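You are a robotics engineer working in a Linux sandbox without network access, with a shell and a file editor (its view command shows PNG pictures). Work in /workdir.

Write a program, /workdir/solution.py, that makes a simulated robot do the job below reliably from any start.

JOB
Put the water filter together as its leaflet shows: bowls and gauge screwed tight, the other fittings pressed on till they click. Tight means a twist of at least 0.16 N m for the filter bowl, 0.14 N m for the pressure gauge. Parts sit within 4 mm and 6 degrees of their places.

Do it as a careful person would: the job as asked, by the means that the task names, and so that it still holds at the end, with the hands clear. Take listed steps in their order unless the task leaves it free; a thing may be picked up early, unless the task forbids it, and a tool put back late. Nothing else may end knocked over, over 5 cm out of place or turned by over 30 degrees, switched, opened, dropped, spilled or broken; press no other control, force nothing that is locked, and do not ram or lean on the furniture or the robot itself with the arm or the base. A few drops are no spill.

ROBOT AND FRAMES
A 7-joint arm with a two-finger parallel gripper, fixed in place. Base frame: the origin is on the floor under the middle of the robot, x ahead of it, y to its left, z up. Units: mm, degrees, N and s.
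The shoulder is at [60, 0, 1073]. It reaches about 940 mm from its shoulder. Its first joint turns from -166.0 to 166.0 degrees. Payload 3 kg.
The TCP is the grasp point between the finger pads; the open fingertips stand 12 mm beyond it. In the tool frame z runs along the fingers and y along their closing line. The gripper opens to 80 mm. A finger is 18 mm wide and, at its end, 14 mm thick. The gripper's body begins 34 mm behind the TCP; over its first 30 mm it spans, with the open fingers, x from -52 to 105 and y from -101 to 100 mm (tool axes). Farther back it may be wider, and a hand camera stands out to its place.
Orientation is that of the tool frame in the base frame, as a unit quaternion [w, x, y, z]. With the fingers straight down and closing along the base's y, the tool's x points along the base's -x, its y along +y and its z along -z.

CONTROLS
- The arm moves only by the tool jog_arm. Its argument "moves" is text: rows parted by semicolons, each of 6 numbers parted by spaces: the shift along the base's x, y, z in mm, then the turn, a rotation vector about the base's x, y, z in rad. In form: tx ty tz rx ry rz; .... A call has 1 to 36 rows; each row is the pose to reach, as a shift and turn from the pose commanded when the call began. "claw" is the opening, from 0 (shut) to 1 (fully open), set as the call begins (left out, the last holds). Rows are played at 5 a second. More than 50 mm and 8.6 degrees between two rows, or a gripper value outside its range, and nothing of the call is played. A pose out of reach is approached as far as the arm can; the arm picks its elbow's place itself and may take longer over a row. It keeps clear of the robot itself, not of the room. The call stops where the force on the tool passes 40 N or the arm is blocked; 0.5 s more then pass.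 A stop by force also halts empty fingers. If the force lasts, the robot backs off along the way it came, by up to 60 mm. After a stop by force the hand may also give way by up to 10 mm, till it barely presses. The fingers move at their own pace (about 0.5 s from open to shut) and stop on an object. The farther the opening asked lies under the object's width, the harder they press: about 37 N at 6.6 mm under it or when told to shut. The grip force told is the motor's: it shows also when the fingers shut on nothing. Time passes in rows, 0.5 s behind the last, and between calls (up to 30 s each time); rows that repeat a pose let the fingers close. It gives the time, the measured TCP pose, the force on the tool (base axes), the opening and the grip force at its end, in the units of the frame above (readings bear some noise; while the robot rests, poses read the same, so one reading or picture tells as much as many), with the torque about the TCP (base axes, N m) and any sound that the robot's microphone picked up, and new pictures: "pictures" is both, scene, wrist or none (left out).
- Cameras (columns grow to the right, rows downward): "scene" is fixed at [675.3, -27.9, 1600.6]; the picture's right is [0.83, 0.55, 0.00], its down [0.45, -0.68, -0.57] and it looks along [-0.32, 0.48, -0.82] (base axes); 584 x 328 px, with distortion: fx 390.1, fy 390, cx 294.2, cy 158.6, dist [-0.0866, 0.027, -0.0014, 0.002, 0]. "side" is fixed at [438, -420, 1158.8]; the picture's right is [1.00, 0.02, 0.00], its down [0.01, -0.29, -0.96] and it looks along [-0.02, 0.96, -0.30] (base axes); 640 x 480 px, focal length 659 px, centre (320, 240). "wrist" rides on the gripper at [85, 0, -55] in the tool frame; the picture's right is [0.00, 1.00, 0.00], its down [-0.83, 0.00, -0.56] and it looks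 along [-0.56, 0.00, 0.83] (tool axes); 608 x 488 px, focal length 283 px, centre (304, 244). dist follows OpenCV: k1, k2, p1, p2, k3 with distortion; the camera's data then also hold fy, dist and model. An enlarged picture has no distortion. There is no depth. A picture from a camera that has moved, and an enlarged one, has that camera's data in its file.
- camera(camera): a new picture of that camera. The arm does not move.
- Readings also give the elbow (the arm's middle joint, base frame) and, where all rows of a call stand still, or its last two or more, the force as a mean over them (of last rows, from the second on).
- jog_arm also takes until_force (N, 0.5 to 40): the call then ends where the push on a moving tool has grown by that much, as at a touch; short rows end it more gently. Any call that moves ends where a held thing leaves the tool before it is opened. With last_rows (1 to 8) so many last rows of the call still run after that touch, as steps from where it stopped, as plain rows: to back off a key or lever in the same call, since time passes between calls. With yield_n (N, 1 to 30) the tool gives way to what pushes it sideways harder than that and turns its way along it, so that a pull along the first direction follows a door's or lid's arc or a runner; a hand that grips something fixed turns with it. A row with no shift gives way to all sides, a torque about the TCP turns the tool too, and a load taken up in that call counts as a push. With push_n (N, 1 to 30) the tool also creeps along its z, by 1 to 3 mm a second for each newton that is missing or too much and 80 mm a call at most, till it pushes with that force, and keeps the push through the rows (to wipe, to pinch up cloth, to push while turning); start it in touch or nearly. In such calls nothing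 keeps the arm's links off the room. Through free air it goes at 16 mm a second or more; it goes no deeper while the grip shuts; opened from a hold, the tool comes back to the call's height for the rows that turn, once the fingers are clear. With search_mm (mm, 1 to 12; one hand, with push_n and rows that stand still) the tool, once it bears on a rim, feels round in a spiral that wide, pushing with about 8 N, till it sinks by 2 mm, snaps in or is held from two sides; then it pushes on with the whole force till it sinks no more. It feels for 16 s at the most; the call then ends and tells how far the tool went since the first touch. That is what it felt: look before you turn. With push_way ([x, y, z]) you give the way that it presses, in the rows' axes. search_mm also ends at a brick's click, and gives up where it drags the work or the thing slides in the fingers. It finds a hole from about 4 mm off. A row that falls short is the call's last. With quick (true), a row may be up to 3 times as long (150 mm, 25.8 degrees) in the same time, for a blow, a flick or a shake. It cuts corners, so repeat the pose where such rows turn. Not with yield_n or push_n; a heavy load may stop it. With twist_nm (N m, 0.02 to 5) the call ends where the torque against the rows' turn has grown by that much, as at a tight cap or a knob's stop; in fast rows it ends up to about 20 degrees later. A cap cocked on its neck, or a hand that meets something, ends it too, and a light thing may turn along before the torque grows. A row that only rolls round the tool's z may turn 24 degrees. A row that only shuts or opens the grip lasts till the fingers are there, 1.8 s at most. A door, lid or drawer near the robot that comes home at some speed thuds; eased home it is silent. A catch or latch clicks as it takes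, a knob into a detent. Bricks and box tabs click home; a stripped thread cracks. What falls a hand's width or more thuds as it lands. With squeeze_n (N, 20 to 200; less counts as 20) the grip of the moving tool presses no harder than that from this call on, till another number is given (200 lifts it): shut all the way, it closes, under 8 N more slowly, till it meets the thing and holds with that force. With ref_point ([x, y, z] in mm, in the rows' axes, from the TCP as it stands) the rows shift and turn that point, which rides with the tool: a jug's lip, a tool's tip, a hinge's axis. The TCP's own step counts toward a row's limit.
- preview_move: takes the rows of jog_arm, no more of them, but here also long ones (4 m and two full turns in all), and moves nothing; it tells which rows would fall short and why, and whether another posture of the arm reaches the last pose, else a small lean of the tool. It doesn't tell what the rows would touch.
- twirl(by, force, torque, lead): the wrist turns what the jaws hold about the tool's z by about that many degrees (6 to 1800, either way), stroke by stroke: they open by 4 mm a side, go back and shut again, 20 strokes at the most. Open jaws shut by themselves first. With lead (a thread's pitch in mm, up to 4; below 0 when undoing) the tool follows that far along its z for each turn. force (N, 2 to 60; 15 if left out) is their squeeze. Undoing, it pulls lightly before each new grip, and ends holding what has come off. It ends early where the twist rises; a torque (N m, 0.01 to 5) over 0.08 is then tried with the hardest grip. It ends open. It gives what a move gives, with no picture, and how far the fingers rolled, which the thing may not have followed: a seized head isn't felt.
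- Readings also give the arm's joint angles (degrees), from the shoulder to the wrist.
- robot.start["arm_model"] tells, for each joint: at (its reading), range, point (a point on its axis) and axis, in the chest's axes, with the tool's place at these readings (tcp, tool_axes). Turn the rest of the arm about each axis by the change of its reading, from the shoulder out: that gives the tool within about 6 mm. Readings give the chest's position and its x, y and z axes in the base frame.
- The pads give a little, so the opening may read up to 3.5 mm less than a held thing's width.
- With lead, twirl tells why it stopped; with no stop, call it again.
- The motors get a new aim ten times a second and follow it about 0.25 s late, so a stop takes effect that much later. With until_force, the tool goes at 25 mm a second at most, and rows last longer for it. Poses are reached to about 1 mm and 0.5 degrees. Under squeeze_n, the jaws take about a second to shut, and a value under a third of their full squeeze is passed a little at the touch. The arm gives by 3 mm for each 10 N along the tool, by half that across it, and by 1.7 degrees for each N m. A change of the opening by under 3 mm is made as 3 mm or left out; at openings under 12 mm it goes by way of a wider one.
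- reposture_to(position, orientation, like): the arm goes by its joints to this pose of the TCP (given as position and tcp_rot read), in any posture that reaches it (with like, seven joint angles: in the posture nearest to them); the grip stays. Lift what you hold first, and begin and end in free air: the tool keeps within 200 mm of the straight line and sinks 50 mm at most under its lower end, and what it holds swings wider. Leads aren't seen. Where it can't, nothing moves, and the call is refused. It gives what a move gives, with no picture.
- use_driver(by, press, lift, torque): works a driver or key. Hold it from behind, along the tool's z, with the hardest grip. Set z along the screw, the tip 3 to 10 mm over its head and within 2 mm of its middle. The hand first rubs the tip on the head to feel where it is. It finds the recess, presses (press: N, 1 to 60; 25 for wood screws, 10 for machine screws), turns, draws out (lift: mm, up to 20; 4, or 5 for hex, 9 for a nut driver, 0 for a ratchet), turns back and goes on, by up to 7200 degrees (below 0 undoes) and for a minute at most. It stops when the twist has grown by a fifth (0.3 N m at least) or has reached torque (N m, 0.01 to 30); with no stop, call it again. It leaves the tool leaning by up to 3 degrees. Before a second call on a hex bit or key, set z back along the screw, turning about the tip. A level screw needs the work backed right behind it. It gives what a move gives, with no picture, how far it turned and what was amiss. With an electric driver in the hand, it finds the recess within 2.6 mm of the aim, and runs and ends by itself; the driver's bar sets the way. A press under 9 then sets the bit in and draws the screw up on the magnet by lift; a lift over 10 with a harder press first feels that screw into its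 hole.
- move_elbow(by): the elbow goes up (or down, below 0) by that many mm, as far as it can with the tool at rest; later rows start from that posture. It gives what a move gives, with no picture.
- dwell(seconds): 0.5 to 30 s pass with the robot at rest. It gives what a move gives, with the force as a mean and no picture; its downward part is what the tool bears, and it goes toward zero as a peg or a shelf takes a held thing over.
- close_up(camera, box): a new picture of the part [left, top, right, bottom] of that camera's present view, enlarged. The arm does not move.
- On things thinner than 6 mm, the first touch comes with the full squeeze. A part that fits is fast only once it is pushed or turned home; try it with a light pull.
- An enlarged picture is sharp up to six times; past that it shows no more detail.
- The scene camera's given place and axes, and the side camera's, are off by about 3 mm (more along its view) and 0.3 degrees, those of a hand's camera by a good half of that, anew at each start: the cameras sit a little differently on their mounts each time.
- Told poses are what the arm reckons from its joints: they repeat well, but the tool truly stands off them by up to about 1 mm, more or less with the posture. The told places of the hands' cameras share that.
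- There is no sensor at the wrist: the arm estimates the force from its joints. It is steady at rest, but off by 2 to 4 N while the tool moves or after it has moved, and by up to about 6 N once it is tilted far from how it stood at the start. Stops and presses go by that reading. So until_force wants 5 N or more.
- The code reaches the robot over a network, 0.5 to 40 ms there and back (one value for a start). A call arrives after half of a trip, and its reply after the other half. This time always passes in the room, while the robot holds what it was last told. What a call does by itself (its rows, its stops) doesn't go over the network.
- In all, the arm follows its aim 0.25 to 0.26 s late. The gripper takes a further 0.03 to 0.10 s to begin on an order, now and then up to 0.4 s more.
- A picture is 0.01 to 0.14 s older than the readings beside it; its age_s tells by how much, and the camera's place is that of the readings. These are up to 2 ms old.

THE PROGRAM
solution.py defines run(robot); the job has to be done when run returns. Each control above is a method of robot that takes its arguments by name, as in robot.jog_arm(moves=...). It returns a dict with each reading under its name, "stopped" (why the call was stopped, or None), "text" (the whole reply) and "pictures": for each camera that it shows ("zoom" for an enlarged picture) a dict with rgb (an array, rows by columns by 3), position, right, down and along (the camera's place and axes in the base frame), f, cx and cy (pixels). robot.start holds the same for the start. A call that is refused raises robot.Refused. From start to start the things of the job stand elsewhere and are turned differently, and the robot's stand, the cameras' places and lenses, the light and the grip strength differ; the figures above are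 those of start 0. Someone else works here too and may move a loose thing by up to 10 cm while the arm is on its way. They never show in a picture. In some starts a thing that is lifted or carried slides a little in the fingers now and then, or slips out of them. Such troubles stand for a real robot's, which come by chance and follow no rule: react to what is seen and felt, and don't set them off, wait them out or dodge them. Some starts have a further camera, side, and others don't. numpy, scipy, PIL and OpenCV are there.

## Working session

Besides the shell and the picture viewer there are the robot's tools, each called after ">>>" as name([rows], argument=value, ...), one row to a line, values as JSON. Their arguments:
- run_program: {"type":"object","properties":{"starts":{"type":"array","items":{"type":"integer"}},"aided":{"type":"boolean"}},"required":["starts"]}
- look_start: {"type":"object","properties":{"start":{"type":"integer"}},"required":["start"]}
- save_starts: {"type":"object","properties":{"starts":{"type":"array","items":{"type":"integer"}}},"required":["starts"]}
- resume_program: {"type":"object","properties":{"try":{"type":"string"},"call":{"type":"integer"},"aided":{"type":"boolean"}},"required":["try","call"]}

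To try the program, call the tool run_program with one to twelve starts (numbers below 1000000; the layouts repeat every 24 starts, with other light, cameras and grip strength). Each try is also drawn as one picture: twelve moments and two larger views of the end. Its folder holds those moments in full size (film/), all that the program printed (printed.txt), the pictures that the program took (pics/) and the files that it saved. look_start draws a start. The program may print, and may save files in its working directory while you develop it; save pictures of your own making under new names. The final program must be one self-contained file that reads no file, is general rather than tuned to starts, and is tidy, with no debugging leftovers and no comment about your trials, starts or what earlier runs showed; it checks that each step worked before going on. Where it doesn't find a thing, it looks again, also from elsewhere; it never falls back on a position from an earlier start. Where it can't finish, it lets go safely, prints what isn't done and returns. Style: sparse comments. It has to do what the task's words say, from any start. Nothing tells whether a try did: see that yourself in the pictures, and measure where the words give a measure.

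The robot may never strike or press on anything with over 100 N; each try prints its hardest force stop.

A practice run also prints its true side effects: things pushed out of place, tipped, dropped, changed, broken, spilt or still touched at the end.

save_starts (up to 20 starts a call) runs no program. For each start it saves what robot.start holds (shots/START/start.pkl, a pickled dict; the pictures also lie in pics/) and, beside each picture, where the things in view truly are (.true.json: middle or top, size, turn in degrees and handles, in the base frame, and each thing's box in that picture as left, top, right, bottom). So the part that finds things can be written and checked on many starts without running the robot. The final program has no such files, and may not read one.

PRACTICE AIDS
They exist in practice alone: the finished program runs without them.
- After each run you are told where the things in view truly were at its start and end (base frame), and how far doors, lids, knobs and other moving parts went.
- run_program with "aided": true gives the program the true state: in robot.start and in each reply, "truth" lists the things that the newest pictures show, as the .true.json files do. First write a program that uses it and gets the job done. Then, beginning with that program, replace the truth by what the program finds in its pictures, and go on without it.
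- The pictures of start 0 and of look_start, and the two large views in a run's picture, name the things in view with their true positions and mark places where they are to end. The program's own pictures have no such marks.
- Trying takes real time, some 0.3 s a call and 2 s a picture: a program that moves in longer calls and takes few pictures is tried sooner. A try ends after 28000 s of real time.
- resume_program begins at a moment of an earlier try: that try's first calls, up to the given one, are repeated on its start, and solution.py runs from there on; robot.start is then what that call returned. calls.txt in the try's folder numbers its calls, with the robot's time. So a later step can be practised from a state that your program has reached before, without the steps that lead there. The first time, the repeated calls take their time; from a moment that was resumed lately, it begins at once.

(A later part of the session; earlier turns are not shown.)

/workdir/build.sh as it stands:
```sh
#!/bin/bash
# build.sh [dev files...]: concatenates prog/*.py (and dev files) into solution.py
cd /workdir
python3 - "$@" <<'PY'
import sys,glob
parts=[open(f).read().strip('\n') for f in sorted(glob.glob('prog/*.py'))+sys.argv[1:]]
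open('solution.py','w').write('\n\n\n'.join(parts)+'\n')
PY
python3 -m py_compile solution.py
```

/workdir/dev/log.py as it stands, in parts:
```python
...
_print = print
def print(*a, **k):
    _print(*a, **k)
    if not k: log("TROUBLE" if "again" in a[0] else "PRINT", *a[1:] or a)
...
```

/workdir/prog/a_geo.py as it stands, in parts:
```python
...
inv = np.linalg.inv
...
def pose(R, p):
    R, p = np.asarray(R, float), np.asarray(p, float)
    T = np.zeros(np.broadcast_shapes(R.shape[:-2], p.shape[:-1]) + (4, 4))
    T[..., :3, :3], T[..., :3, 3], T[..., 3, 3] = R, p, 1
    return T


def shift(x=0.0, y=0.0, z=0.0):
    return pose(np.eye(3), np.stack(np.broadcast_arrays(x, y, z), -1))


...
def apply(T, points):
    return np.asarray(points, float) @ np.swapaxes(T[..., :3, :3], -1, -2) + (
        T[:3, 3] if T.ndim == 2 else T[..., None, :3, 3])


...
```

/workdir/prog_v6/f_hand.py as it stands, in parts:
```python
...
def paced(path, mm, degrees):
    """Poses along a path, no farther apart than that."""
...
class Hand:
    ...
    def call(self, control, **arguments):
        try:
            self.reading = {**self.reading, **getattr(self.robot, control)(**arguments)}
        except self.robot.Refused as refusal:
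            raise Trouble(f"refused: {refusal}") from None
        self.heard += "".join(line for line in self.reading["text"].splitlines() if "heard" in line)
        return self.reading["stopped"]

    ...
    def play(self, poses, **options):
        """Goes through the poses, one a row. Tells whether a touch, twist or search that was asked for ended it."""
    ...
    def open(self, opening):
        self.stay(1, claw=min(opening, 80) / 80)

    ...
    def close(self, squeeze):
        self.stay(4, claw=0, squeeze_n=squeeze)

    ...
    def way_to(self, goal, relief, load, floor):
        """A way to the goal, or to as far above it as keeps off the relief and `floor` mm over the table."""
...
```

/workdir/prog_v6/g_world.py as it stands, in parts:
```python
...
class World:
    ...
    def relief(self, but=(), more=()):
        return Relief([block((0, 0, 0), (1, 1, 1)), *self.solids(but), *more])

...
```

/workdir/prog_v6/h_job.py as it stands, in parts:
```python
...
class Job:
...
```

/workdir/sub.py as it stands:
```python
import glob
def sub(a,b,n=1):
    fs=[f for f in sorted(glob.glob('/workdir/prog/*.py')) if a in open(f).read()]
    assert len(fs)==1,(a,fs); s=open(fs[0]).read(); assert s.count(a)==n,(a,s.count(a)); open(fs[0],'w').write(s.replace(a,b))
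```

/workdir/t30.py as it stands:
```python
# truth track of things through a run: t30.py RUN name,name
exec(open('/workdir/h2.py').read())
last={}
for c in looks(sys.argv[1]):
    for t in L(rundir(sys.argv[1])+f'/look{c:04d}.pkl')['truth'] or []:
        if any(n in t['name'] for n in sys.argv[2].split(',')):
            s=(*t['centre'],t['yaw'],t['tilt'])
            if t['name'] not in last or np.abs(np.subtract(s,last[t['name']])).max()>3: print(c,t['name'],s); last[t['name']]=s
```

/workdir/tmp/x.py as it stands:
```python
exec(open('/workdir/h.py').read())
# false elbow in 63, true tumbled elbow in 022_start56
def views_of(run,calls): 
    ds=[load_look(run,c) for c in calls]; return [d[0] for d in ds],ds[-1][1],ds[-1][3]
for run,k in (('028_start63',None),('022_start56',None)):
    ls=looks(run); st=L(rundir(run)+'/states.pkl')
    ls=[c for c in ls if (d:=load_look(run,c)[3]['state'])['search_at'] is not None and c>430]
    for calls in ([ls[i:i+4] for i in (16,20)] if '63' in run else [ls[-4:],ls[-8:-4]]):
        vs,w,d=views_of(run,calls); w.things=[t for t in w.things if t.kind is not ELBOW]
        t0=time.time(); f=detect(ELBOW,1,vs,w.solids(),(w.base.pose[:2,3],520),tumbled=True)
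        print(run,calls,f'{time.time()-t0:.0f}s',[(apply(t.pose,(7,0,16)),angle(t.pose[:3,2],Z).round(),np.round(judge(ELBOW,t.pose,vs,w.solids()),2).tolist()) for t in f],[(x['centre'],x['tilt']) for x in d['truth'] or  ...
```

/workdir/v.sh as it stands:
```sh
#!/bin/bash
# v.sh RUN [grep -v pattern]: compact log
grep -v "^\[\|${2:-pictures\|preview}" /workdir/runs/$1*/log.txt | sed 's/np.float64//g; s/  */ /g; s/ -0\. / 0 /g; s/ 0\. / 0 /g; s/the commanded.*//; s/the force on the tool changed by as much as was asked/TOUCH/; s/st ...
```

```bash
cd /workdir && ls runs/066_start128 | grep -v look; cat runs/066_start128/printed.txt; grep -A8 "#304 " runs/066_start128/log.txt | cut -c1-330; grep -A8 "#157 " runs/066_start141/log.txt | cut -c1-250; grep -l "40 N" runs/*/printed.txt | tr '\n' ' '
```

```text
calls.txt
film
film.png
log.txt
pics
printed.txt
solution.py
states.pkl
Looking again: refused: row 1 steps farther than a row can; nothing moved
Looking again: stopped in row 1: the force on the tool passed its limit at 40 N (the readings are from after the stop); the commanded pose is now the measured one
Looking again: something is in the way
The filter is put together.
    #304 t672.6 n1 {'claw': 0.84} p[576.6, 387.6, 893.0] F[0.7, 0.4, -0.4] Tz-0.06 w66.6 g0 q[41, 29, -4, 105, 3, 46, -55] stopped in row 1: the force on the tool passed its limit at 40 N (the readings are from after the stop); the c
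TROUBLE stopped in row 1: the force on the tool passed its limit at 40 N (the readings are from after the stop); the commanded pose is now the measured one
[38] call 304 cpu 179
    #305 t673.8 n3 {} p[576.6, 387.7, 893.0] F[1.2, -0.1, -0.4] Tz-0.07 w66.6 g0 q[41, 29, -4, 105, 3, 46, -55] 
    #306 t674.7 n1 {'claw': 0.96} p[576.4, 387.8, 892.9] F[-0.2, -1.8, 1.6] Tz0.03 w76.7 g0 q[41, 29, -4, 105, 3, 46, -55] 
    #307 t677.0 n9 {} p[576.0, 387.3, 1060.1] F[-1.3, 0.3, -1.4] Tz0.12 w76.7 g0 q[40, 18, -3, 96, 1, 66, -54] 
    #308 t677.9 n1 {'position': [576.5999999999999, 387.6, 1110.0], 'like': [36.858061767795455, 16.129366308694397, 0.0, 91.39224292898464, 0.0193629884797905, 72.44668394763517, -60.06975519104093], 'orientation': [-4.0621561309078006e-17, 0.7482645624108561, -0.6634004406390531, -4.581799006359249e-17]} p[576.2, 387.6, 1110.0
[39] call 308 cpu 179
survey
    #157 t366.2 n1 {'claw': 0.84} p[434.3, 514.1, 892.5] F[-1.2, -1.4, -0.2] Tz-0.04 w66.5 g0 q[43, 28, 12, 108, -8, 45, -141] stopped in row 1: the force on the tool passed its limit at 40 N (the readings are from after the stop); the c
TROUBLE stopped in row 1: the force on the tool passed its limit at 40 N (the readings are from after the stop); the commanded pose is now the measured one
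[27] call 157 cpu 154
    #158 t367.3 n3 {} p[434.3, 514.3, 892.5] F[-2.0, -3.3, 0.7] Tz0.03 w66.2 g0 q[43, 28, 12, 108, -8, 45, -141] 
    #159 t368.6 n1 {'claw': 0.95} p[434.3, 514.2, 892.5] F[0.0, 0.9, 0.2] Tz0.05 w76.6 g0 q[43, 28, 12, 108, -7, 45, -142] 
    #160 t371.0 n9 {} p[434.4, 515.2, 1060.0] F[-0.6, 0.2, -0.7] Tz-0.02 w76.6 g0 q[41, 16, 15, 99, -5, 65, -143] 
    #161 t372.2 n1 {'position': [434.2999999999999, 514.1, 1110.0], 'like': [53.94041327838799, 14.144695683921297, 0.0, 94.16098057768157, 0.004391557785320968, 71.69625610131587, -120.13178683699299], 'orientation': [-3.2284499738035216e-18, 0.9986
[28] call 161 cpu 155
survey
runs/014_start27/printed.txt runs/028_start63/printed.txt runs/030_start77/printed.txt runs/030_start78/printed.txt runs/030_start81/printed.txt runs/035_start83/printed.txt runs/039_start103/printed.txt runs/044_start239/printed.txt runs/056_start106/printed.txt runs/066_start124/printed.txt runs/066_start128/printed.txt runs/066_start141/printed.txt # Notes (dev only)
```

```bash
cd /workdir && W=150 ./v.sh 066_start124 | grep -v "^ #\|^ base\|in hand\|fit seat" ; python3 t30.py 066_start124 "spout holder" | head -30
```

```text
survey
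 missing [] leaflets 1
take seal at [184.3 634.2 736. ] -> seat cost 0.5 lean 00 grip 0
 follow seal True score 0.91 share 1.00 moved [ 0.3 2.1 0 ] 0.0 err [-1.4 -1.7 0 ] tilt 0.0/0 yaw -0.0/128.0
deliver seal seat
take seal at [ 36.8 665.9 736. ] -> seat cost 0.5 lean 00 grip 0
 follow seal True score 0.91 share 1.00 moved [ 0.9 2.4 0 ] 0.0 err [-1.3 -0.7 0 ] tilt 0.0/0 yaw -0.0/-52.0
deliver seal seat
take seal at [333. 758.4 736. ] -> seat cost 1.9 lean 77 grip 1
 follow seal True score 0.91 share 1.00 moved [ 1. 3.2 0 ] 0.0 err [-1.9 -0.4 0 ] tilt 0.0/0 yaw -0.0/57.0
deliver seal seat
take filter bowl at [445.6 672.7 758.5] -> table cost 9.5 lean 2267 grip 0
 follow filter bowl True score 0.73 share 0.86 moved [ 0.1 2.4 0 ] 0.1 err [-2.3 0 0.5] tilt 90.0/90 yaw -22.5/156.0
deliver filter bowl table
survey
 refind filter bowl True doubts 1 moved [-10. -1.7 0 ] 0.0 err [-2.2 -2.9 0 ] tilt 0.0/0 yaw 0.0/0.0
 missing [] leaflets 1
take sediment cartridge at [ 71. 580.7 777.5] -> seat cost 0.0 lean 00 grip 0
 follow sediment cartridge True score 0.95 share 1.00 moved [ 0.2 2.7 0 ] 0.0 err [-0.8 -0.6 0.5] tilt 0.0/0 yaw -0.0/58.0
deliver sediment cartridge seat
take carbon cartridge at [156.5 771.1 777.5] -> seat cost 0.0 lean 00 grip 0
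 follow carbon cartridge True score 0.71 share 0.90 moved [1. 1.4 0 ] 0.0 err [-1.5 -2.4 0.5] tilt 0.0/0 yaw 0.0/80.0
deliver carbon cartridge seat
take ceramic cartridge at [292.4 447. 777.5] -> seat cost 0.0 lean 00 grip 0
 follow ceramic cartridge True score 0.74 share 1.00 moved [-0.1 1.4 0 ] 0.0 err [-0.7 -0.6 0.5] tilt 0.0/0 yaw -0.0/-138.0
deliver ceramic cartridge seat
take filter bowl at [ 63.8 689.1 796. ] -> seat cost 0.0 lean 00 grip 0
 follow filter bowl True score 0.72 share 0.72 moved [ 1.3 2. 0 ] 0.0 err [-0.9 -0.9 0 ] tilt 0.0/0 yaw 0.0/0.0
deliver filter bowl seat
screw filter bowl
 screwed 723
take filter bowl at [531.6 559.4 758.5] -> table cost 8.0 lean 77 grip 3
 follow filter bowl True score 0.59 share 0.84 moved [ 1.5 1. 0 ] 0.0 err [-2. -0.6 0.5] tilt 90.0/90 yaw 69.9/-110.0
deliver filter bowl table
survey
 refind filter bowl True doubts 1 moved [-1.1 1. 0 ] 0.4 err [-1.3 -2.6 0.5] tilt 90.0/90 yaw 0.5/90.0
 missing [] leaflets 1
take filter bowl at [117.7 601.4 758.5] -> seat cost 3.8 lean 5237 grip 0
 follow filter bowl True score 0.59 share 0.85 moved [-0.1 2.2 0 ] 0.9 err [-1.4 -1.4 0.5] tilt 90.0/90 yaw 1.1/90.0
deliver filter bowl seat
screw filter bowl
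 screwed 723
take filter bowl at [634. 476.9 758.5] -> table cost 8.0 lean 00 grip 3
 follow filter bowl True score 0.56 share 0.84 moved [1.7 1.2 0 ] 0.9 err [-0.4 -0.9 0.5] tilt 90.0/90 yaw -173.2/9.0
deliver filter bowl table
survey
 refind filter bowl True doubts 1 moved [0.1 1.8 0 ] 0.9 err [-1.6 -3.3 0.5] tilt 90.0/90 yaw -28.6/61.0
 missing [] leaflets 1
take filter bowl at [118.4 601.7 758.5] -> seat cost 3.5 lean 5237 grip 0
 follow filter bowl True score 0.55 share 0.85 moved [ 0 2.6 0 ] 0.7 err [-2. -1.4 0.5] tilt 90.0/90 yaw -27.5/61.0
deliver filter bowl seat
screw filter bowl
 screwed 721
take pressure gauge at [139.8 696.3 744.1] -> seat cost 1.5 lean 1415 grip 0
 follow pressure gauge True score 0.84 share 0.63 moved [ 2. 2.3 0 ] 0.0 err [-0.2 -0.4 0.1] tilt 0.0/0 yaw -0.0/3.0
deliver pressure gauge seat
screw pressure gauge
TROUBLE row 1: the force on the tool passed its limit at 40 N (the readings are from after the stop); 
survey
 missing [] leaflets 1
screw pressure gauge
 screwed 1084
take drain cap at [384.2 369.9 739.9] -> seat cost 4.1 lean 2222 grip 0
 follow drain cap True score 0.86 share 0.56 moved [-0.9 1.3 0 ] 0.0 err [-1.7 -1.7 -0.1] tilt 0.0/0 yaw -0.0/161.0
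deliver drain cap seat
take tap knob at [518.2 433.6 741.9] -> seat cost 2.3 lean 1415 grip 0
 follow tap knob True score 0.89 share 0.57 moved [-1.2 1.4 0 ] 0.0 err [-1.9 -1. -0.1] tilt 0.0/0 yaw -0.0/-44.0
deliver tap knob seat
take inlet elbow at [205.2 513.1 740. ] -> table cost 13.6 lean 55 grip 7
 follow inlet elbow True score 0.91 share 0.68 moved [-0.1 1.2 0 ] 0.1 err [-0.9 -1.7 0 ] tilt 90.0/91 yaw 51.2/-129.0
deliver inlet elbow table
survey
 refind inlet elbow True doubts 1 moved [-4.5 -6.4 0 ] 0.4 err [-1.7 -2.7 0 ] tilt 90.0/91 yaw -60.4/119.0
 missing [] leaflets 1
take inlet elbow at [ 99.3 624.3 740. ] -> table cost 9.9 lean 3045 grip 5
 follow inlet elbow True score 0.90 share 0.69 moved [-0.6 1.5 0 ] 0.1 err [-2.3 -1.2 0 ] tilt 90.0/91 yaw -60.6/119.0
deliver inlet elbow table
survey
 refind inlet elbow True doubts 1 moved [-16.5 -6.4 0 ] 15.4 err [-1.5 -3.3 0 ] tilt 0.0/0 yaw -75.4/105.0
 missing [] leaflets 1
take inlet elbow at [ 85.5 623.7 746. ] -> seat cost 2.8 lean 2222 grip 1
 follow inlet elbow True score 0.88 share 0.70 moved [-0.1 2.3 0 ] 0.7 err [-1.5 -1. 0 ] tilt 0.0/0 yaw -74.7/105.0
deliver inlet elbow seat
take spout at [354.6 300.7 814.4] -> seat cost 0.2 lean 00 grip 1
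deliver spout seat
TROUBLE row 5: the held thing left the tool; 
survey
 missing [] leaflets 1
take spout at [359.7 256.4 738.2] -> table cost 6.5 lean 00 grip MAKESHIFT 20
deliver spout table
survey
 refind spout True doubts 1 moved [ -6.4 -44.6 -1.4] 23.8 err [-3.1 -3.7 -0.8] tilt 93.0/94 yaw -105.4/-106.0
 missing [] leaflets 1
take spout at [ 87.3 616.9 738.2] -> stub cost 9.0 lean 389 grip 2
deliver spout stub
take spout at [381.6 437.4 836.9] -> seat cost 0.1 lean 77 grip 1
deliver spout seat
TROUBLE row 6: the held thing left the tool; 
survey
 missing [] leaflets 1
take spout at [315.4 409.7 738.2] -> table cost 3.4 lean 00 grip MAKESHIFT 13
deliver spout table
survey
 refind spout True doubts 1 moved [-6.4 5.4 0 ] 6.7 err [-2.6 -4.1 0.6] tilt 93.0/94 yaw -75.8/-76.0
 missing [] leaflets 1
take spout at [102.3 628.6 739.6] -> stub cost 6.5 lean 2567 grip 3
deliver spout stub
take spout at [373.7 442.5 836.9] -> seat cost 0.0 lean 00 grip 1
deliver spout seat
PRINT The filter is put together.
6 spout holder (353.0, 306.0, 743.0, -47.0, 0)
642 spout holder (479.0, 344.0, 743.0, -107.0, 0)
```

```bash
cd /workdir && grep -n "take spout at \[354" -A32 runs/066_start124/log.txt | cut -c1-200 | sed 's/np.float64//g'; ls runs/066_start124/look06[2-6]*; cat lk.py
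```

```text
739:take spout at [354.6 300.7 814.4] -> seat cost 0.2 lean 0,0 grip 1
740-    #592 t1257.3 n1 {'claw': 0.26} p[241.3, 612.3, 843.1] F[-0.4, -0.9, -1.2] Tz-0.04 w20.5 g0 q[122, 43, -44, 117, 50, 18, -1] 
741-    #594 t1260.3 n11 {} p[338.8, 319.6, 929.0] F[1.5, -0.9, -0.5] Tz-0.05 w20.5 g0 q[159, 22, -107, 149, 32, 42, -16] 
742-    #595 t1261.3 n2 {'pictures': 'wrist'} p[338.8, 320.0, 928.9] F[1.6, -1.1, -0.2] Tz-0.02 w20.5 g0 q[159, 22, -107, 149, 32, 42, -16] 
743-    #597 t1265.0 n15 {} p[338.7, 319.6, 929.3] F[0.9, -1.0, 0.0] Tz-0.07 w20.5 g0 q[157, 24, -105, 149, 35, 43, -108] 
744-    #598 t1266.0 n2 {'pictures': 'wrist'} p[338.7, 319.6, 929.4] F[0.8, -0.9, 0.1] Tz-0.07 w20.5 g0 q[157, 24, -105, 149, 35, 43, -108] 
745-    #599 t1269.4 n13 {'until_force': 8} p[338.2, 321.7, 869.0] F[0.7, -0.2, -0.6] Tz0.11 w20.5 g0 q[133, 17, -78, 150, 34, 31, -107] 
746-    #600 t1271.0 n4 {'claw': 0, 'squeeze_n': 60} p[338.1, 321.7, 869.1] F[0.1, -0.6, -0.6] Tz0.08 w9.6 g39 q[133, 17, -78, 150, 34, 32, -107] 
747-[63] call 600 cpu 223
748-deliver spout seat
749-    #602 t1272.7 n8 {} p[354.0, 372.7, 903.3] F[0.1, -0.4, -1.0] Tz-0.1 w0.0 g31 q[127, 20, -74, 138, 28, 44, -103] stopped in row 5: the held thing left the tool; the commanded pose is now the me
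750-TROUBLE stopped in row 5: the held thing left the tool; the commanded pose is now the measured one
751-[64] call 602 cpu 223
752-    #603 t1273.9 n3 {} p[354.1, 372.7, 903.3] F[0.2, -0.6, -1.2] Tz-0.08 w0.0 g30 q[127, 20, -74, 138, 28, 44, -103] 
753-    #604 t1274.8 n1 {'claw': 0.12} p[354.1, 372.7, 903.3] F[0.2, -0.6, -1.1] Tz-0.11 w9.9 g0 q[127, 20, -74, 138, 28, 44, -103] 
754-    #605 t1276.9 n8 {} p[353.4, 372.7, 1059.6] F[0.1, -1.3, -0.7] Tz-0.07 w9.9 g0 q[154, 33, -110, 129, 31, 71, -107] 
755-    #606 t1281.1 n1 {'position': [354.00000000000006, 372.70000000000005, 1110.0], 'like': [51.790722267478635, -14.137400066602192, 0.0, 128.40398924037447, 0.031795871055101343, 65.7988135545946
756-[65] call 606 cpu 223
757-survey
758-    #608 t1283.5 n9 {} p[321.9, 348.6, 1098.7] F[0.8, -0.1, -2.3] Tz0.03 w9.9 g0 q[53, -34, 0, 159, -23, 24, -145] 
759-    #609 t1284.5 n2 {'pictures': 'wrist'} p[322.2, 348.8, 1098.6] F[0.3, -0.1, -2.3] Tz-0.01 w9.9 g0 q[53, -34, 0, 159, -23, 24, -145] 
760-  follow filter base True score 0.79 share 0.49 moved [-3.  -2.7 -0. ] 0.0 err [-3.  -2.6  0. ] tilt 0.0/0 yaw -44.2/-44.0
761-    #611 t1288.0 n10 {} p[98.1, 568.1, 1099.9] F[0.5, -0.8, -2.6] Tz-0.04 w9.9 g0 q[72, -9, 14, 136, -20, 21, -147] 
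762-    #612 t1289.0 n2 {'pictures': 'wrist'} p[98.2, 568.0, 1100.2] F[1.2, -0.7, -2.7] Tz0.01 w9.9 g0 q[72, -9, 14, 136, -20, 21, -147] 
763-    #614 t1292.1 n12 {} p[450.9, 394.5, 1098.7] F[-0.9, -0.3, -1.6] Tz-0.1 w9.9 g0 q[49, -11, -4, 139, -25, 22, -144] 
764-    #615 t1293.0 n2 {'pictures': 'wrist'} p[450.5, 395.0, 1098.6] F[-0.7, -0.1, -1.3] Tz-0.04 w9.9 g0 q[49, -11, -4, 139, -26, 22, -144] 
765-    #617 t1295.3 n8 {} p[253.4, 422.1, 1098.4] F[0.4, -1.5, -2.6] Tz-0.01 w9.9 g0 q[62, -28, 3, 155, -22, 22, -145] 
766-    #618 t1296.3 n2 {'pictures': 'wrist'} p[253.9, 422.2, 1098.4] F[-0.2, -1.6, -2.2] Tz-0.04 w9.9 g0 q[62, -28, 3, 155, -22, 22, -145] 
767-  missing [] leaflets 1
768-[66] call 618 cpu 269
769-take spout at [359.7 256.4 738.2] -> table cost 6.5 lean 0,0 grip MAKESHIFT 20
770-    #619 t1327.2 n1 {'claw': (0.37)} p[253.9, 422.2, 1098.4] F[-0.3, -1.7, -2.1] Tz-0.04 w30.1 g0 q[62, -28, 3, 155, -22, 22, -145] 
771-    #621 t1334.3 n32 {} p[353.8, 217.4, 808.1] F[0.6, -1.8, 0.2] Tz0.02 w30.1 g0 q[27, 8, 8, 161, -4, 11, 24] 
runs/066_start124/look0622.pkl
runs/066_start124/look0625.pkl
runs/066_start124/look0636.pkl
runs/066_start124/look0639.pkl
runs/066_start124/look0642.pkl
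runs/066_start124/look0645.pkl
runs/066_start124/look0649.pkl
runs/066_start124/look0653.pkl
runs/066_start124/look0658.pkl
runs/066_start124/look0660.pkl
runs/066_start124/look0667.pkl
# lk.py RUN COLS CALL[:x0,y0,x1,y1[:scale]] ... : draws the looks with the believed state
exec(open('/workdir/h.py').read())
ims=[]
for a in sys.argv[3:]:
    c,*box=a.split(':'); v,w,held,d=load_look(sys.argv[1],int(c))
    if box:
        x0,y0,x1,y1=map(int,box[0].split(',')); s=int(box[1]) if len(box)>1 else 2; im=draw(v,w.things,s)[y0*s:y1*s,x0*s:x1*s]
    else: im=draw(v,w.things,1)
    ims.append(np.ascontiguousarray(im)); cv2.putText(ims[-1],c,(3,14),0,0.5,(255,255,0),1)
save('lk',grid(ims,int(sys.argv[2])))
```

```bash
cd /workdir && export OMP_NUM_THREADS=1 && python3 lk.py 066_start124 2 618 622 625 642; sed -n 771,792p runs/066_start124/log.txt | cut -c1-170; python3 - <<'E'
import pickle
for c in (609,615,618,622,625,636,639,642,645):
    d=pickle.load(open(f'/workdir/runs/066_start124/look{c:04d}.pkl','rb'))
    print(c,[(t['name'],t['centre'],t['yaw'],t['tilt']) for t in d['truth'] if 'spout' in t['name']])
E
```

```text
    #621 t1334.3 n32 {} p[353.8, 217.4, 808.1] F[0.6, -1.8, 0.2] Tz0.02 w30.1 g0 q[27, 8, 8, 161, -4, 11, 24] 
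    #622 t1335.2 n2 {'pictures': 'wrist'} p[354.5, 217.6, 808.2] F[0.8, -1.4, 0.0] Tz0.07 w30.1 g0 q[27, 7, 8, 161, -4, 11, 24] 
    #624 t1338.7 n14 {} p[354.1, 217.6, 803.8] F[0.0, -0.9, -0.8] Tz-0.09 w30.1 g0 q[11, 9, 22, 160, -17, 12, -56] 
    #625 t1339.7 n2 {'pictures': 'wrist'} p[354.0, 217.6, 803.7] F[0.1, -1.0, -0.8] Tz-0.06 w30.1 g0 q[11, 9, 22, 160, -17, 12, -56] 
    #626 t1343.5 n15 {'until_force': 8} p[351.5, 222.5, 743.3] F[0.8, -0.8, -0.5] Tz0.17 w30.1 g0 q[27, 23, 3, 156, -33, 3, -42] 
    #627 t1345.0 n4 {'claw': 0, 'squeeze_n': 60} p[352.0, 222.4, 743.1] F[0.6, -1.0, -0.2] Tz0.14 w9.0 g39 q[27, 23, 3, 156, -32, 3, -42] 
[67] call 627 cpu 272
deliver spout table
    #629 t1350.9 n26 {} p[74.0, 655.8, 783.8] F[1.3, -0.3, 0.0] Tz0.04 w9.0 g39 q[80, 43, 9, 102, -10, 36, 110] 
    #630 t1354.7 n16 {'until_force': 6} p[71.9, 655.7, 742.4] F[0.9, -2.1, 0.0] Tz0.21 w9.0 g39 q[86, 48, 3, 99, -3, 33, 106] 
    #631 t1355.6 n1 {'claw': np.float64(0.37)} p[72.0, 655.8, 741.9] F[0.9, -1.7, 1.2] Tz0.09 w29.8 g0 q[86, 48, 3, 99, -3, 33, 106] 
    #632 t1356.8 n3 {} p[71.8, 655.0, 800.8] F[1.0, -0.9, -1.2] Tz0.01 w29.8 g0 q[85, 40, 4, 102, -3, 38, 106] 
[68] call 632 cpu 272
survey
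    #634 t1364.6 n36 {} p[136.1, 657.4, 1053.9] F[0.3, -0.8, -1.1] Tz-0.08 w29.8 g0 q[63, 12, 22, 114, -21, 34, -64] 
    #635 t1367.6 n12 {} p[154.9, 635.0, 1098.0] F[0.1, -0.2, -1.2] Tz-0.1 w29.8 g0 q[53, 3, 29, 122, -26, 24, -144] 
    #636 t1368.5 n2 {'pictures': 'wrist'} p[155.1, 634.9, 1097.8] F[0.4, -0.1, -1.2] Tz-0.05 w29.8 g0 q[53, 3, 29, 122, -26, 24, -144] 
  follow filter base True score 0.76 share 0.42 moved [ 1.2  0.4 -0. ] 0.1 err [-1.2 -2.   0. ] tilt 0.0/0 yaw -44.1/-44.0
    #638 t1370.8 n4 {} p[100.4, 568.9, 1096.9] F[-0.1, -0.4, -1.6] Tz-0.07 w29.8 g0 q[57, -10, 29, 137, -14, 19, -151] 
    #639 t1371.7 n2 {'pictures': 'wrist'} p[100.3, 569.3, 1097.1] F[-0.3, -0.3, -1.3] Tz-0.15 w29.8 g0 q[57, -10, 29, 137, -14, 19, -151] 
    #641 t1375.0 n13 {} p[452.4, 394.6, 1097.5] F[-1.1, -1.1, -1.2] Tz-0.05 w29.8 g0 q[36, -11, 9, 139, -20, 20, -148] 
    #642 t1376.0 n2 {'pictures': 'wrist'} p[452.4, 394.7, 1097.7] F[-0.6, -1.3, -1.2] Tz0.06 w29.8 g0 q[35, -11, 10, 139, -20, 20, -147] 
609 [('filter spout', [359.0, 260.0, 739.0], 37.0, 94), ('spout holder', [354.0, 306.0, 743.0], -48.0, 0)]
615 [('filter spout', [359.0, 260.0, 739.0], 37.0, 94), ('spout holder', [354.0, 306.0, 743.0], -48.0, 0)]
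618 [('filter spout', [359.0, 260.0, 739.0], 37.0, 94), ('spout holder', [354.0, 306.0, 743.0], -48.0, 0)]
622 [('filter spout', [359.0, 260.0, 739.0], 37.0, 94), ('spout holder', [354.0, 306.0, 743.0], -48.0, 0)]
625 [('filter spout', [359.0, 260.0, 739.0], 37.0, 94), ('spout holder', [354.0, 306.0, 743.0], -48.0, 0)]
636 [('filter spout', [90.0, 620.0, 739.0], -106.0, 94)]
639 [('filter spout', [90.0, 620.0, 739.0], -106.0, 94)]
642 [('filter spout', [90.0, 620.0, 739.0], -106.0, 94), ('spout holder', [479.0, 344.0, 743.0], -107.0, 0)]
645 [('filter spout', [90.0, 620.0, 739.0], -106.0, 94), ('spout holder', [479.0, 344.0, 743.0], -107.0, 0)]
```

View /workdir/tmp/lk.png

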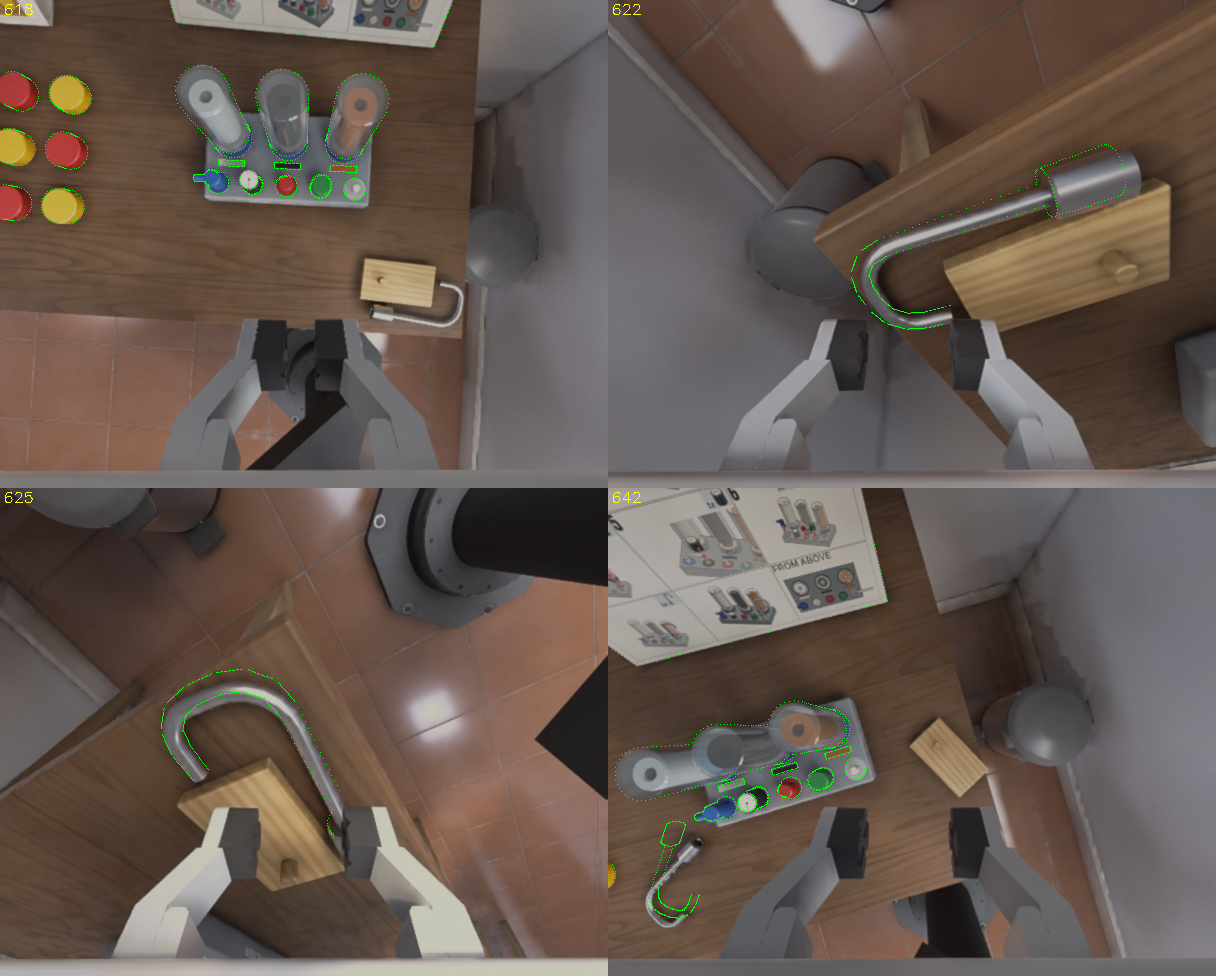

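```bash
cd /workdir && cat resume.py dev/x.py | head -50; cat > e.py <<'E'
from sub import sub
sub('''        for first in range(0, len(poses), 36):
            rows = poses[first:first + 36]
''','''        while poses:
            poses = paced([self.aim, poses[0]], 48, 8.4)[:-1] + poses
            rows, poses = poses[:36], poses[36:]
''')
E
python3 e.py; grep -n "\.play(" prog/*.py | cut -c1-150; grep -n "^\[6[67]\]" runs/066_start124/log.txt
```

```text
# resume.py RUN K [python statements editing s]: writes dev/_resume.py for state K of that run; prints the call number
exec(open('/workdir/h.py').read())
w,s=load_state(sys.argv[1],int(sys.argv[2]))
s['gain']=np.float16(s['gain'])
if len(sys.argv)>3: exec(sys.argv[3])
open('/workdir/dev/_resume.py','w').write('RESUME = '+repr(pickle.dumps(s))+'\n'); print('call',s['call'])
def bowl(h):
    h.stay(2, pictures="wrist")
    t = min((t for t in h.reading["truth"] if "bowl" in t["name"]), key=lambda t: norm(np.array(t["centre"][:2]) - h.pose[:2, 3]))
    return np.array(t["centre"]), t["yaw"], t["tilt"]
def say(h, name): _print(name, "p", h.pose[:3, 3], "F", h.reading["ft_force"], "T", (np.array(h.reading["wrist_torque"]) @ h.pose[:3, :3]).round(2).tolist(), "w", h.width, "bowl", *bowl(h))

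def caught(h, home):
    a = bowl(h); h.play(list(home @ turn(Z, [-4, -8, -8]))); b = bowl(h); F = norm(h.reading["ft_force"][:2])
    h.play(list(home @ turn(Z, [-4, 0, 0])))
    return abs(b[1] - a[1]) > 3, F


def run(robot):
    job = Job(robot); h = job.hand; home = h.aim
    h.open(67); h.unjam(); h.play([home] * 2); say(h, "after"); _print(caught(h, home))
prog/f_hand.py:70:        self.play(paced([self.aim, clear, shift(z=mm) @ clear], 20, 7))
prog/f_hand.py:88:        self.play(paced([self.aim, above], 5, 2) + paced([above, goal], mm, 2), until_force=force)
prog/f_hand.py:92:        self.play([self.aim] * rows, **options)
prog/f_hand.py:102:            self.play([shift(z=-5) @ home] * 2, claw=claw)
prog/f_hand.py:107:                self.play(list(shift(z=-10) @ home @ swing), claw=claw)
prog/f_hand.py:108:            self.play(paced([self.aim, home], 5, 3) + [home], claw=claw)
prog/f_hand.py:114:        return self.play([self.aim] * rows, push_n=force, push_way=[0, 0, -1], **options)
prog/f_hand.py:125:                    self.play([shift(z=-1) @ self.aim] * 5)
prog/f_hand.py:147:        self.play(self.way_to(*whither))
prog/h_job.py:163:        hand.play(paced([hand.aim, place @ move.grasp], 5, 2) + [place @ move.grasp])
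prog/h_job.py:231:                hand.play(helix(np.linspace(gone, 0, int(gone / 7.5) + 2)[1:], 0))
prog/h_job.py:235:            stopped = hand.play(helix(angles, angles + 60), twist_nm=0.45)
768:[66] call 618 cpu 269
777:[67] call 627 cpu 272
```

```bash
cd /workdir && export OMP_NUM_THREADS=1 && cat > dev/x.py <<'E'
def say(h, name):
    h.call("camera", camera="scene")
    _print(name, h.pose[:3, 3], [(t["name"][-6:], t["centre"], t["yaw"], t["tilt"]) for t in h.reading["truth"] if "spout" in t["name"]])


def run(robot):
    job = Job(robot); h = job.hand; m = job.held
    say(h, "gripped")
    way = h.way_to(shift(z=30) @ m.target @ m.grasp, job.world.relief([m.thing]), apply(inv(m.grasp), m.thing.kind.skin), 40)
    for k in range(0, 10, 2):
        h.play(way[k:k + 2], pictures="wrist"); say(h, k)
E
python3 resume.py 066_start124 67 && ./build.sh dev/log.py dev/_resume.py dev/x.py
```

```text
call 627
```

>>> resume_program(try="066_start124", call=627, aided=true)

```text
start 124: the program ran to its end; ended at 1350 s after 11 calls; force stops 1, the hardest at 40 N; side effects: wf spout is still touched; picture: runs/067_start124/film.png
truly, at the start (base frame, mm): filter base middle [354.0, 573.0, 770.0], turned -45.0 degrees; cartridge seal middle [336.0, 762.0, 736.0], turned 57.0 degrees; sediment cartridge middle [72.0, 584.0, 777.0], turned 58.0 degrees; cartridge seal middle [39.0, 669.0, 736.0], turned -52.0 degrees; carbon cartridge middle [159.0, 775.0, 777.0], turned 80.0 degrees; cartridge seal middle [186.0, 638.0, 736.0], turned 128.0 degrees; ceramic cartridge middle [293.0, 449.0, 777.0], turned -138.0 degrees; filter bowl middle [535.0, 561.0, 758.0], turned -110.0 degrees; filter bowl middle [448.0, 675.0, 758.0],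 turned 156.0 degrees; filter bowl middle [636.0, 480.0, 758.0], turned 9.0 degrees; inlet elbow middle [206.0, 516.0, 740.0], turned -129.0 degrees; pressure gauge middle [142.0, 699.0, 744.0], turned 3.0 degrees; drain cap middle [385.0, 373.0, 740.0], turned 161.0 degrees; tap knob middle [519.0, 436.0, 742.0], turned -44.0 degrees; filter spout middle [355.0, 303.0, 815.0], turned -47.0 degrees; spout holder middle [353.0, 306.0, 743.0], turned -47.0 degrees
truly, at the end (base frame, mm): filter base middle [351.0, 566.0, 770.0], turned -44.0 degrees; cartridge seal middle [429.0, 526.0, 784.0], turned 59.0 degrees; sediment cartridge middle [308.0, 644.0, 837.0], turned 60.0 degrees; cartridge seal middle [368.0, 584.0, 784.0], turned 158.0 degrees; carbon cartridge middle [368.0, 584.0, 837.0], turned -114.0 degrees; cartridge seal middle [308.0, 644.0, 784.0], turned 84.0 degrees; ceramic cartridge middle [429.0, 525.0, 837.0], turned 178.0 degrees; filter bowl middle [308.0, 644.0, 828.0], turned 10.0 degrees; filter bowl middle [369.0, 584.0, 828.0], turned -73.0 degrees; filter bowl middle [430.0, 525.0, 828.0], turned 9.0 degrees; inlet elbow middle [242.0, 613.0, 778.0], turned -45.0 degrees; pressure gauge middle [284.0, 572.0, 776.0], turned 4.0 degrees; drain cap middle [321.0, 536.0, 772.0], turned -8.0 degrees; tap knob middle [358.0, 499.0, 774.0], turned 167.0 degrees; filter spout middle [386.0, 407.0, 826.0], turned -34.0 degrees; spout holder middle [479.0, 344.0, 743.0], turned -107.0 degrees
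gripped [352.1 222.5 743.2] [(' spout', [374.0, 255.0, 744.0], 12.0, 96), ('holder', [479.0, 344.0, 743.0], -107.0, 0)]
0 [352.3 222.3 785.1] [(' spout', [374.0, 255.0, 786.0], 12.0, 96), ('holder', [479.0, 344.0, 743.0], -107.0, 0)]
2 [358.5 245.8 792.1] [(' spout', [384.0, 276.0, 793.0], 6.0, 95), ('holder', [479.0, 344.0, 743.0], -107.0, 0)]
4 [365.4 297.1 792.4] [(' spout', [397.0, 321.0, 794.0], -8.0, 95), ('holder', [479.0, 344.0, 743.0], -107.0, 0)]
6 [361.3 350.2 809. ] [(' spout', [397.0, 366.0, 811.0], -21.0, 95), ('holder', [479.0, 344.0, 743.0], -107.0, 0)]
8 [347.8 400.1 823.1] [(' spout', [386.0, 407.0, 826.0], -34.0, 96), ('holder', [479.0, 344.0, 743.0], -107.0, 0)]
```

```bash
cd /workdir && export OMP_NUM_THREADS=1 && cat > dev/x.py <<'E'
def say(h, name):
    h.call("camera", camera="scene")
    _print(name, h.width, [(t["name"][-6:], t["centre"], t["yaw"], t["tilt"]) for t in h.reading["truth"] if "spout" in t["name"]])


def run(robot):
    job = Job(robot); h = job.hand; m = job.held
    say(h, "down")
    for w in range(27, 11, -3):
        h.open(w); say(h, w)
    h.close(60); say(h, "shut")
E
./build.sh dev/log.py dev/_resume.py dev/x.py
```

```text
(no output)
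```

>>> resume_program(try="066_start124", call=626, aided=true)

```text
start 124: the program ran to its end; ended at 1352 s after 15 calls; force stops 1, the hardest at 40 N; side effects: wf spout is still touched; picture: runs/068_start124/film.png
truly, at the start (base frame, mm): filter base middle [354.0, 573.0, 770.0], turned -45.0 degrees; cartridge seal middle [336.0, 762.0, 736.0], turned 57.0 degrees; sediment cartridge middle [72.0, 584.0, 777.0], turned 58.0 degrees; cartridge seal middle [39.0, 669.0, 736.0], turned -52.0 degrees; carbon cartridge middle [159.0, 775.0, 777.0], turned 80.0 degrees; cartridge seal middle [186.0, 638.0, 736.0], turned 128.0 degrees; ceramic cartridge middle [293.0, 449.0, 777.0], turned -138.0 degrees; filter bowl middle [535.0, 561.0, 758.0], turned -110.0 degrees; filter bowl middle [448.0, 675.0, 758.0], turned 156.0 degrees; filter bowl middle [636.0, 480.0, 758.0], turned 9.0 degrees; inlet elbow middle [206.0, 516.0, 740.0], turned -129.0 degrees; pressure gauge middle [142.0, 699.0, 744.0], turned 3.0 degrees; drain cap middle [385.0, 373.0, 740.0], turned 161.0 degrees; tap knob middle [519.0, 436.0, 742.0], turned -44.0 degrees; filter spout middle [355.0, 303.0, 815.0], turned -47.0 degrees; spout holder middle [353.0, 306.0, 743.0], turned -47.0 degrees
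truly, at the end (base frame, mm): filter base middle [351.0, 566.0, 770.0], turned -44.0 degrees; sediment cartridge middle [308.0, 644.0, 837.0], turned 60.0 degrees; cartridge seal middle [368.0, 584.0, 784.0], turned 158.0 degrees; carbon cartridge middle [368.0, 584.0, 837.0], turned -114.0 degrees; cartridge seal middle [308.0, 644.0, 784.0], turned 84.0 degrees; ceramic cartridge middle [429.0, 525.0, 837.0], turned 178.0 degrees; filter bowl middle [308.0, 644.0, 828.0], turned 10.0 degrees; filter bowl middle [369.0, 584.0, 828.0], turned -73.0 degrees; filter bowl middle [430.0, 525.0, 828.0], turned 9.0 degrees; inlet elbow middle [242.0, 613.0, 778.0], turned -45.0 degrees; pressure gauge middle [284.0, 572.0, 776.0], turned 4.0 degrees; drain cap middle [321.0, 536.0, 772.0], turned -8.0 degrees; tap knob middle [358.0, 499.0, 774.0], turned 167.0 degrees; filter spout middle [374.0, 256.0, 740.0], turned 13.0 degrees; spout holder middle [387.0, 319.0, 743.0], turned -73.0 degrees
down 30.1 [(' spout', [359.0, 260.0, 739.0], 37.0, 94), ('holder', [354.0, 306.0, 743.0], -48.0, 0)]
27 27.0 [(' spout', [359.0, 260.0, 739.0], 37.0, 94), ('holder', [354.0, 306.0, 743.0], -48.0, 0)]
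24 23.9 [(' spout', [359.0, 260.0, 739.0], 37.0, 94), ('holder', [354.0, 306.0, 743.0], -48.0, 0)]
21 21.1 [(' spout', [359.0, 260.0, 739.0], 37.0, 94), ('holder', [354.0, 306.0, 743.0], -48.0, 0)]
18 18.0 [(' spout', [361.0, 260.0, 739.0], 36.0, 94), ('holder', [354.0, 306.0, 743.0], -48.0, 0)]
15 16.1 [(' spout', [370.0, 257.0, 739.0], 19.0, 94), ('holder', [387.0, 319.0, 743.0], -73.0, 0)]
12 12.1 [(' spout', [371.0, 257.0, 739.0], 20.0, 94), ('holder', [387.0, 319.0, 743.0], -73.0, 0)]
shut 9.0 [(' spout', [374.0, 256.0, 740.0], 13.0, 94), ('holder', [387.0, 319.0, 743.0], -73.0, 0)]
```

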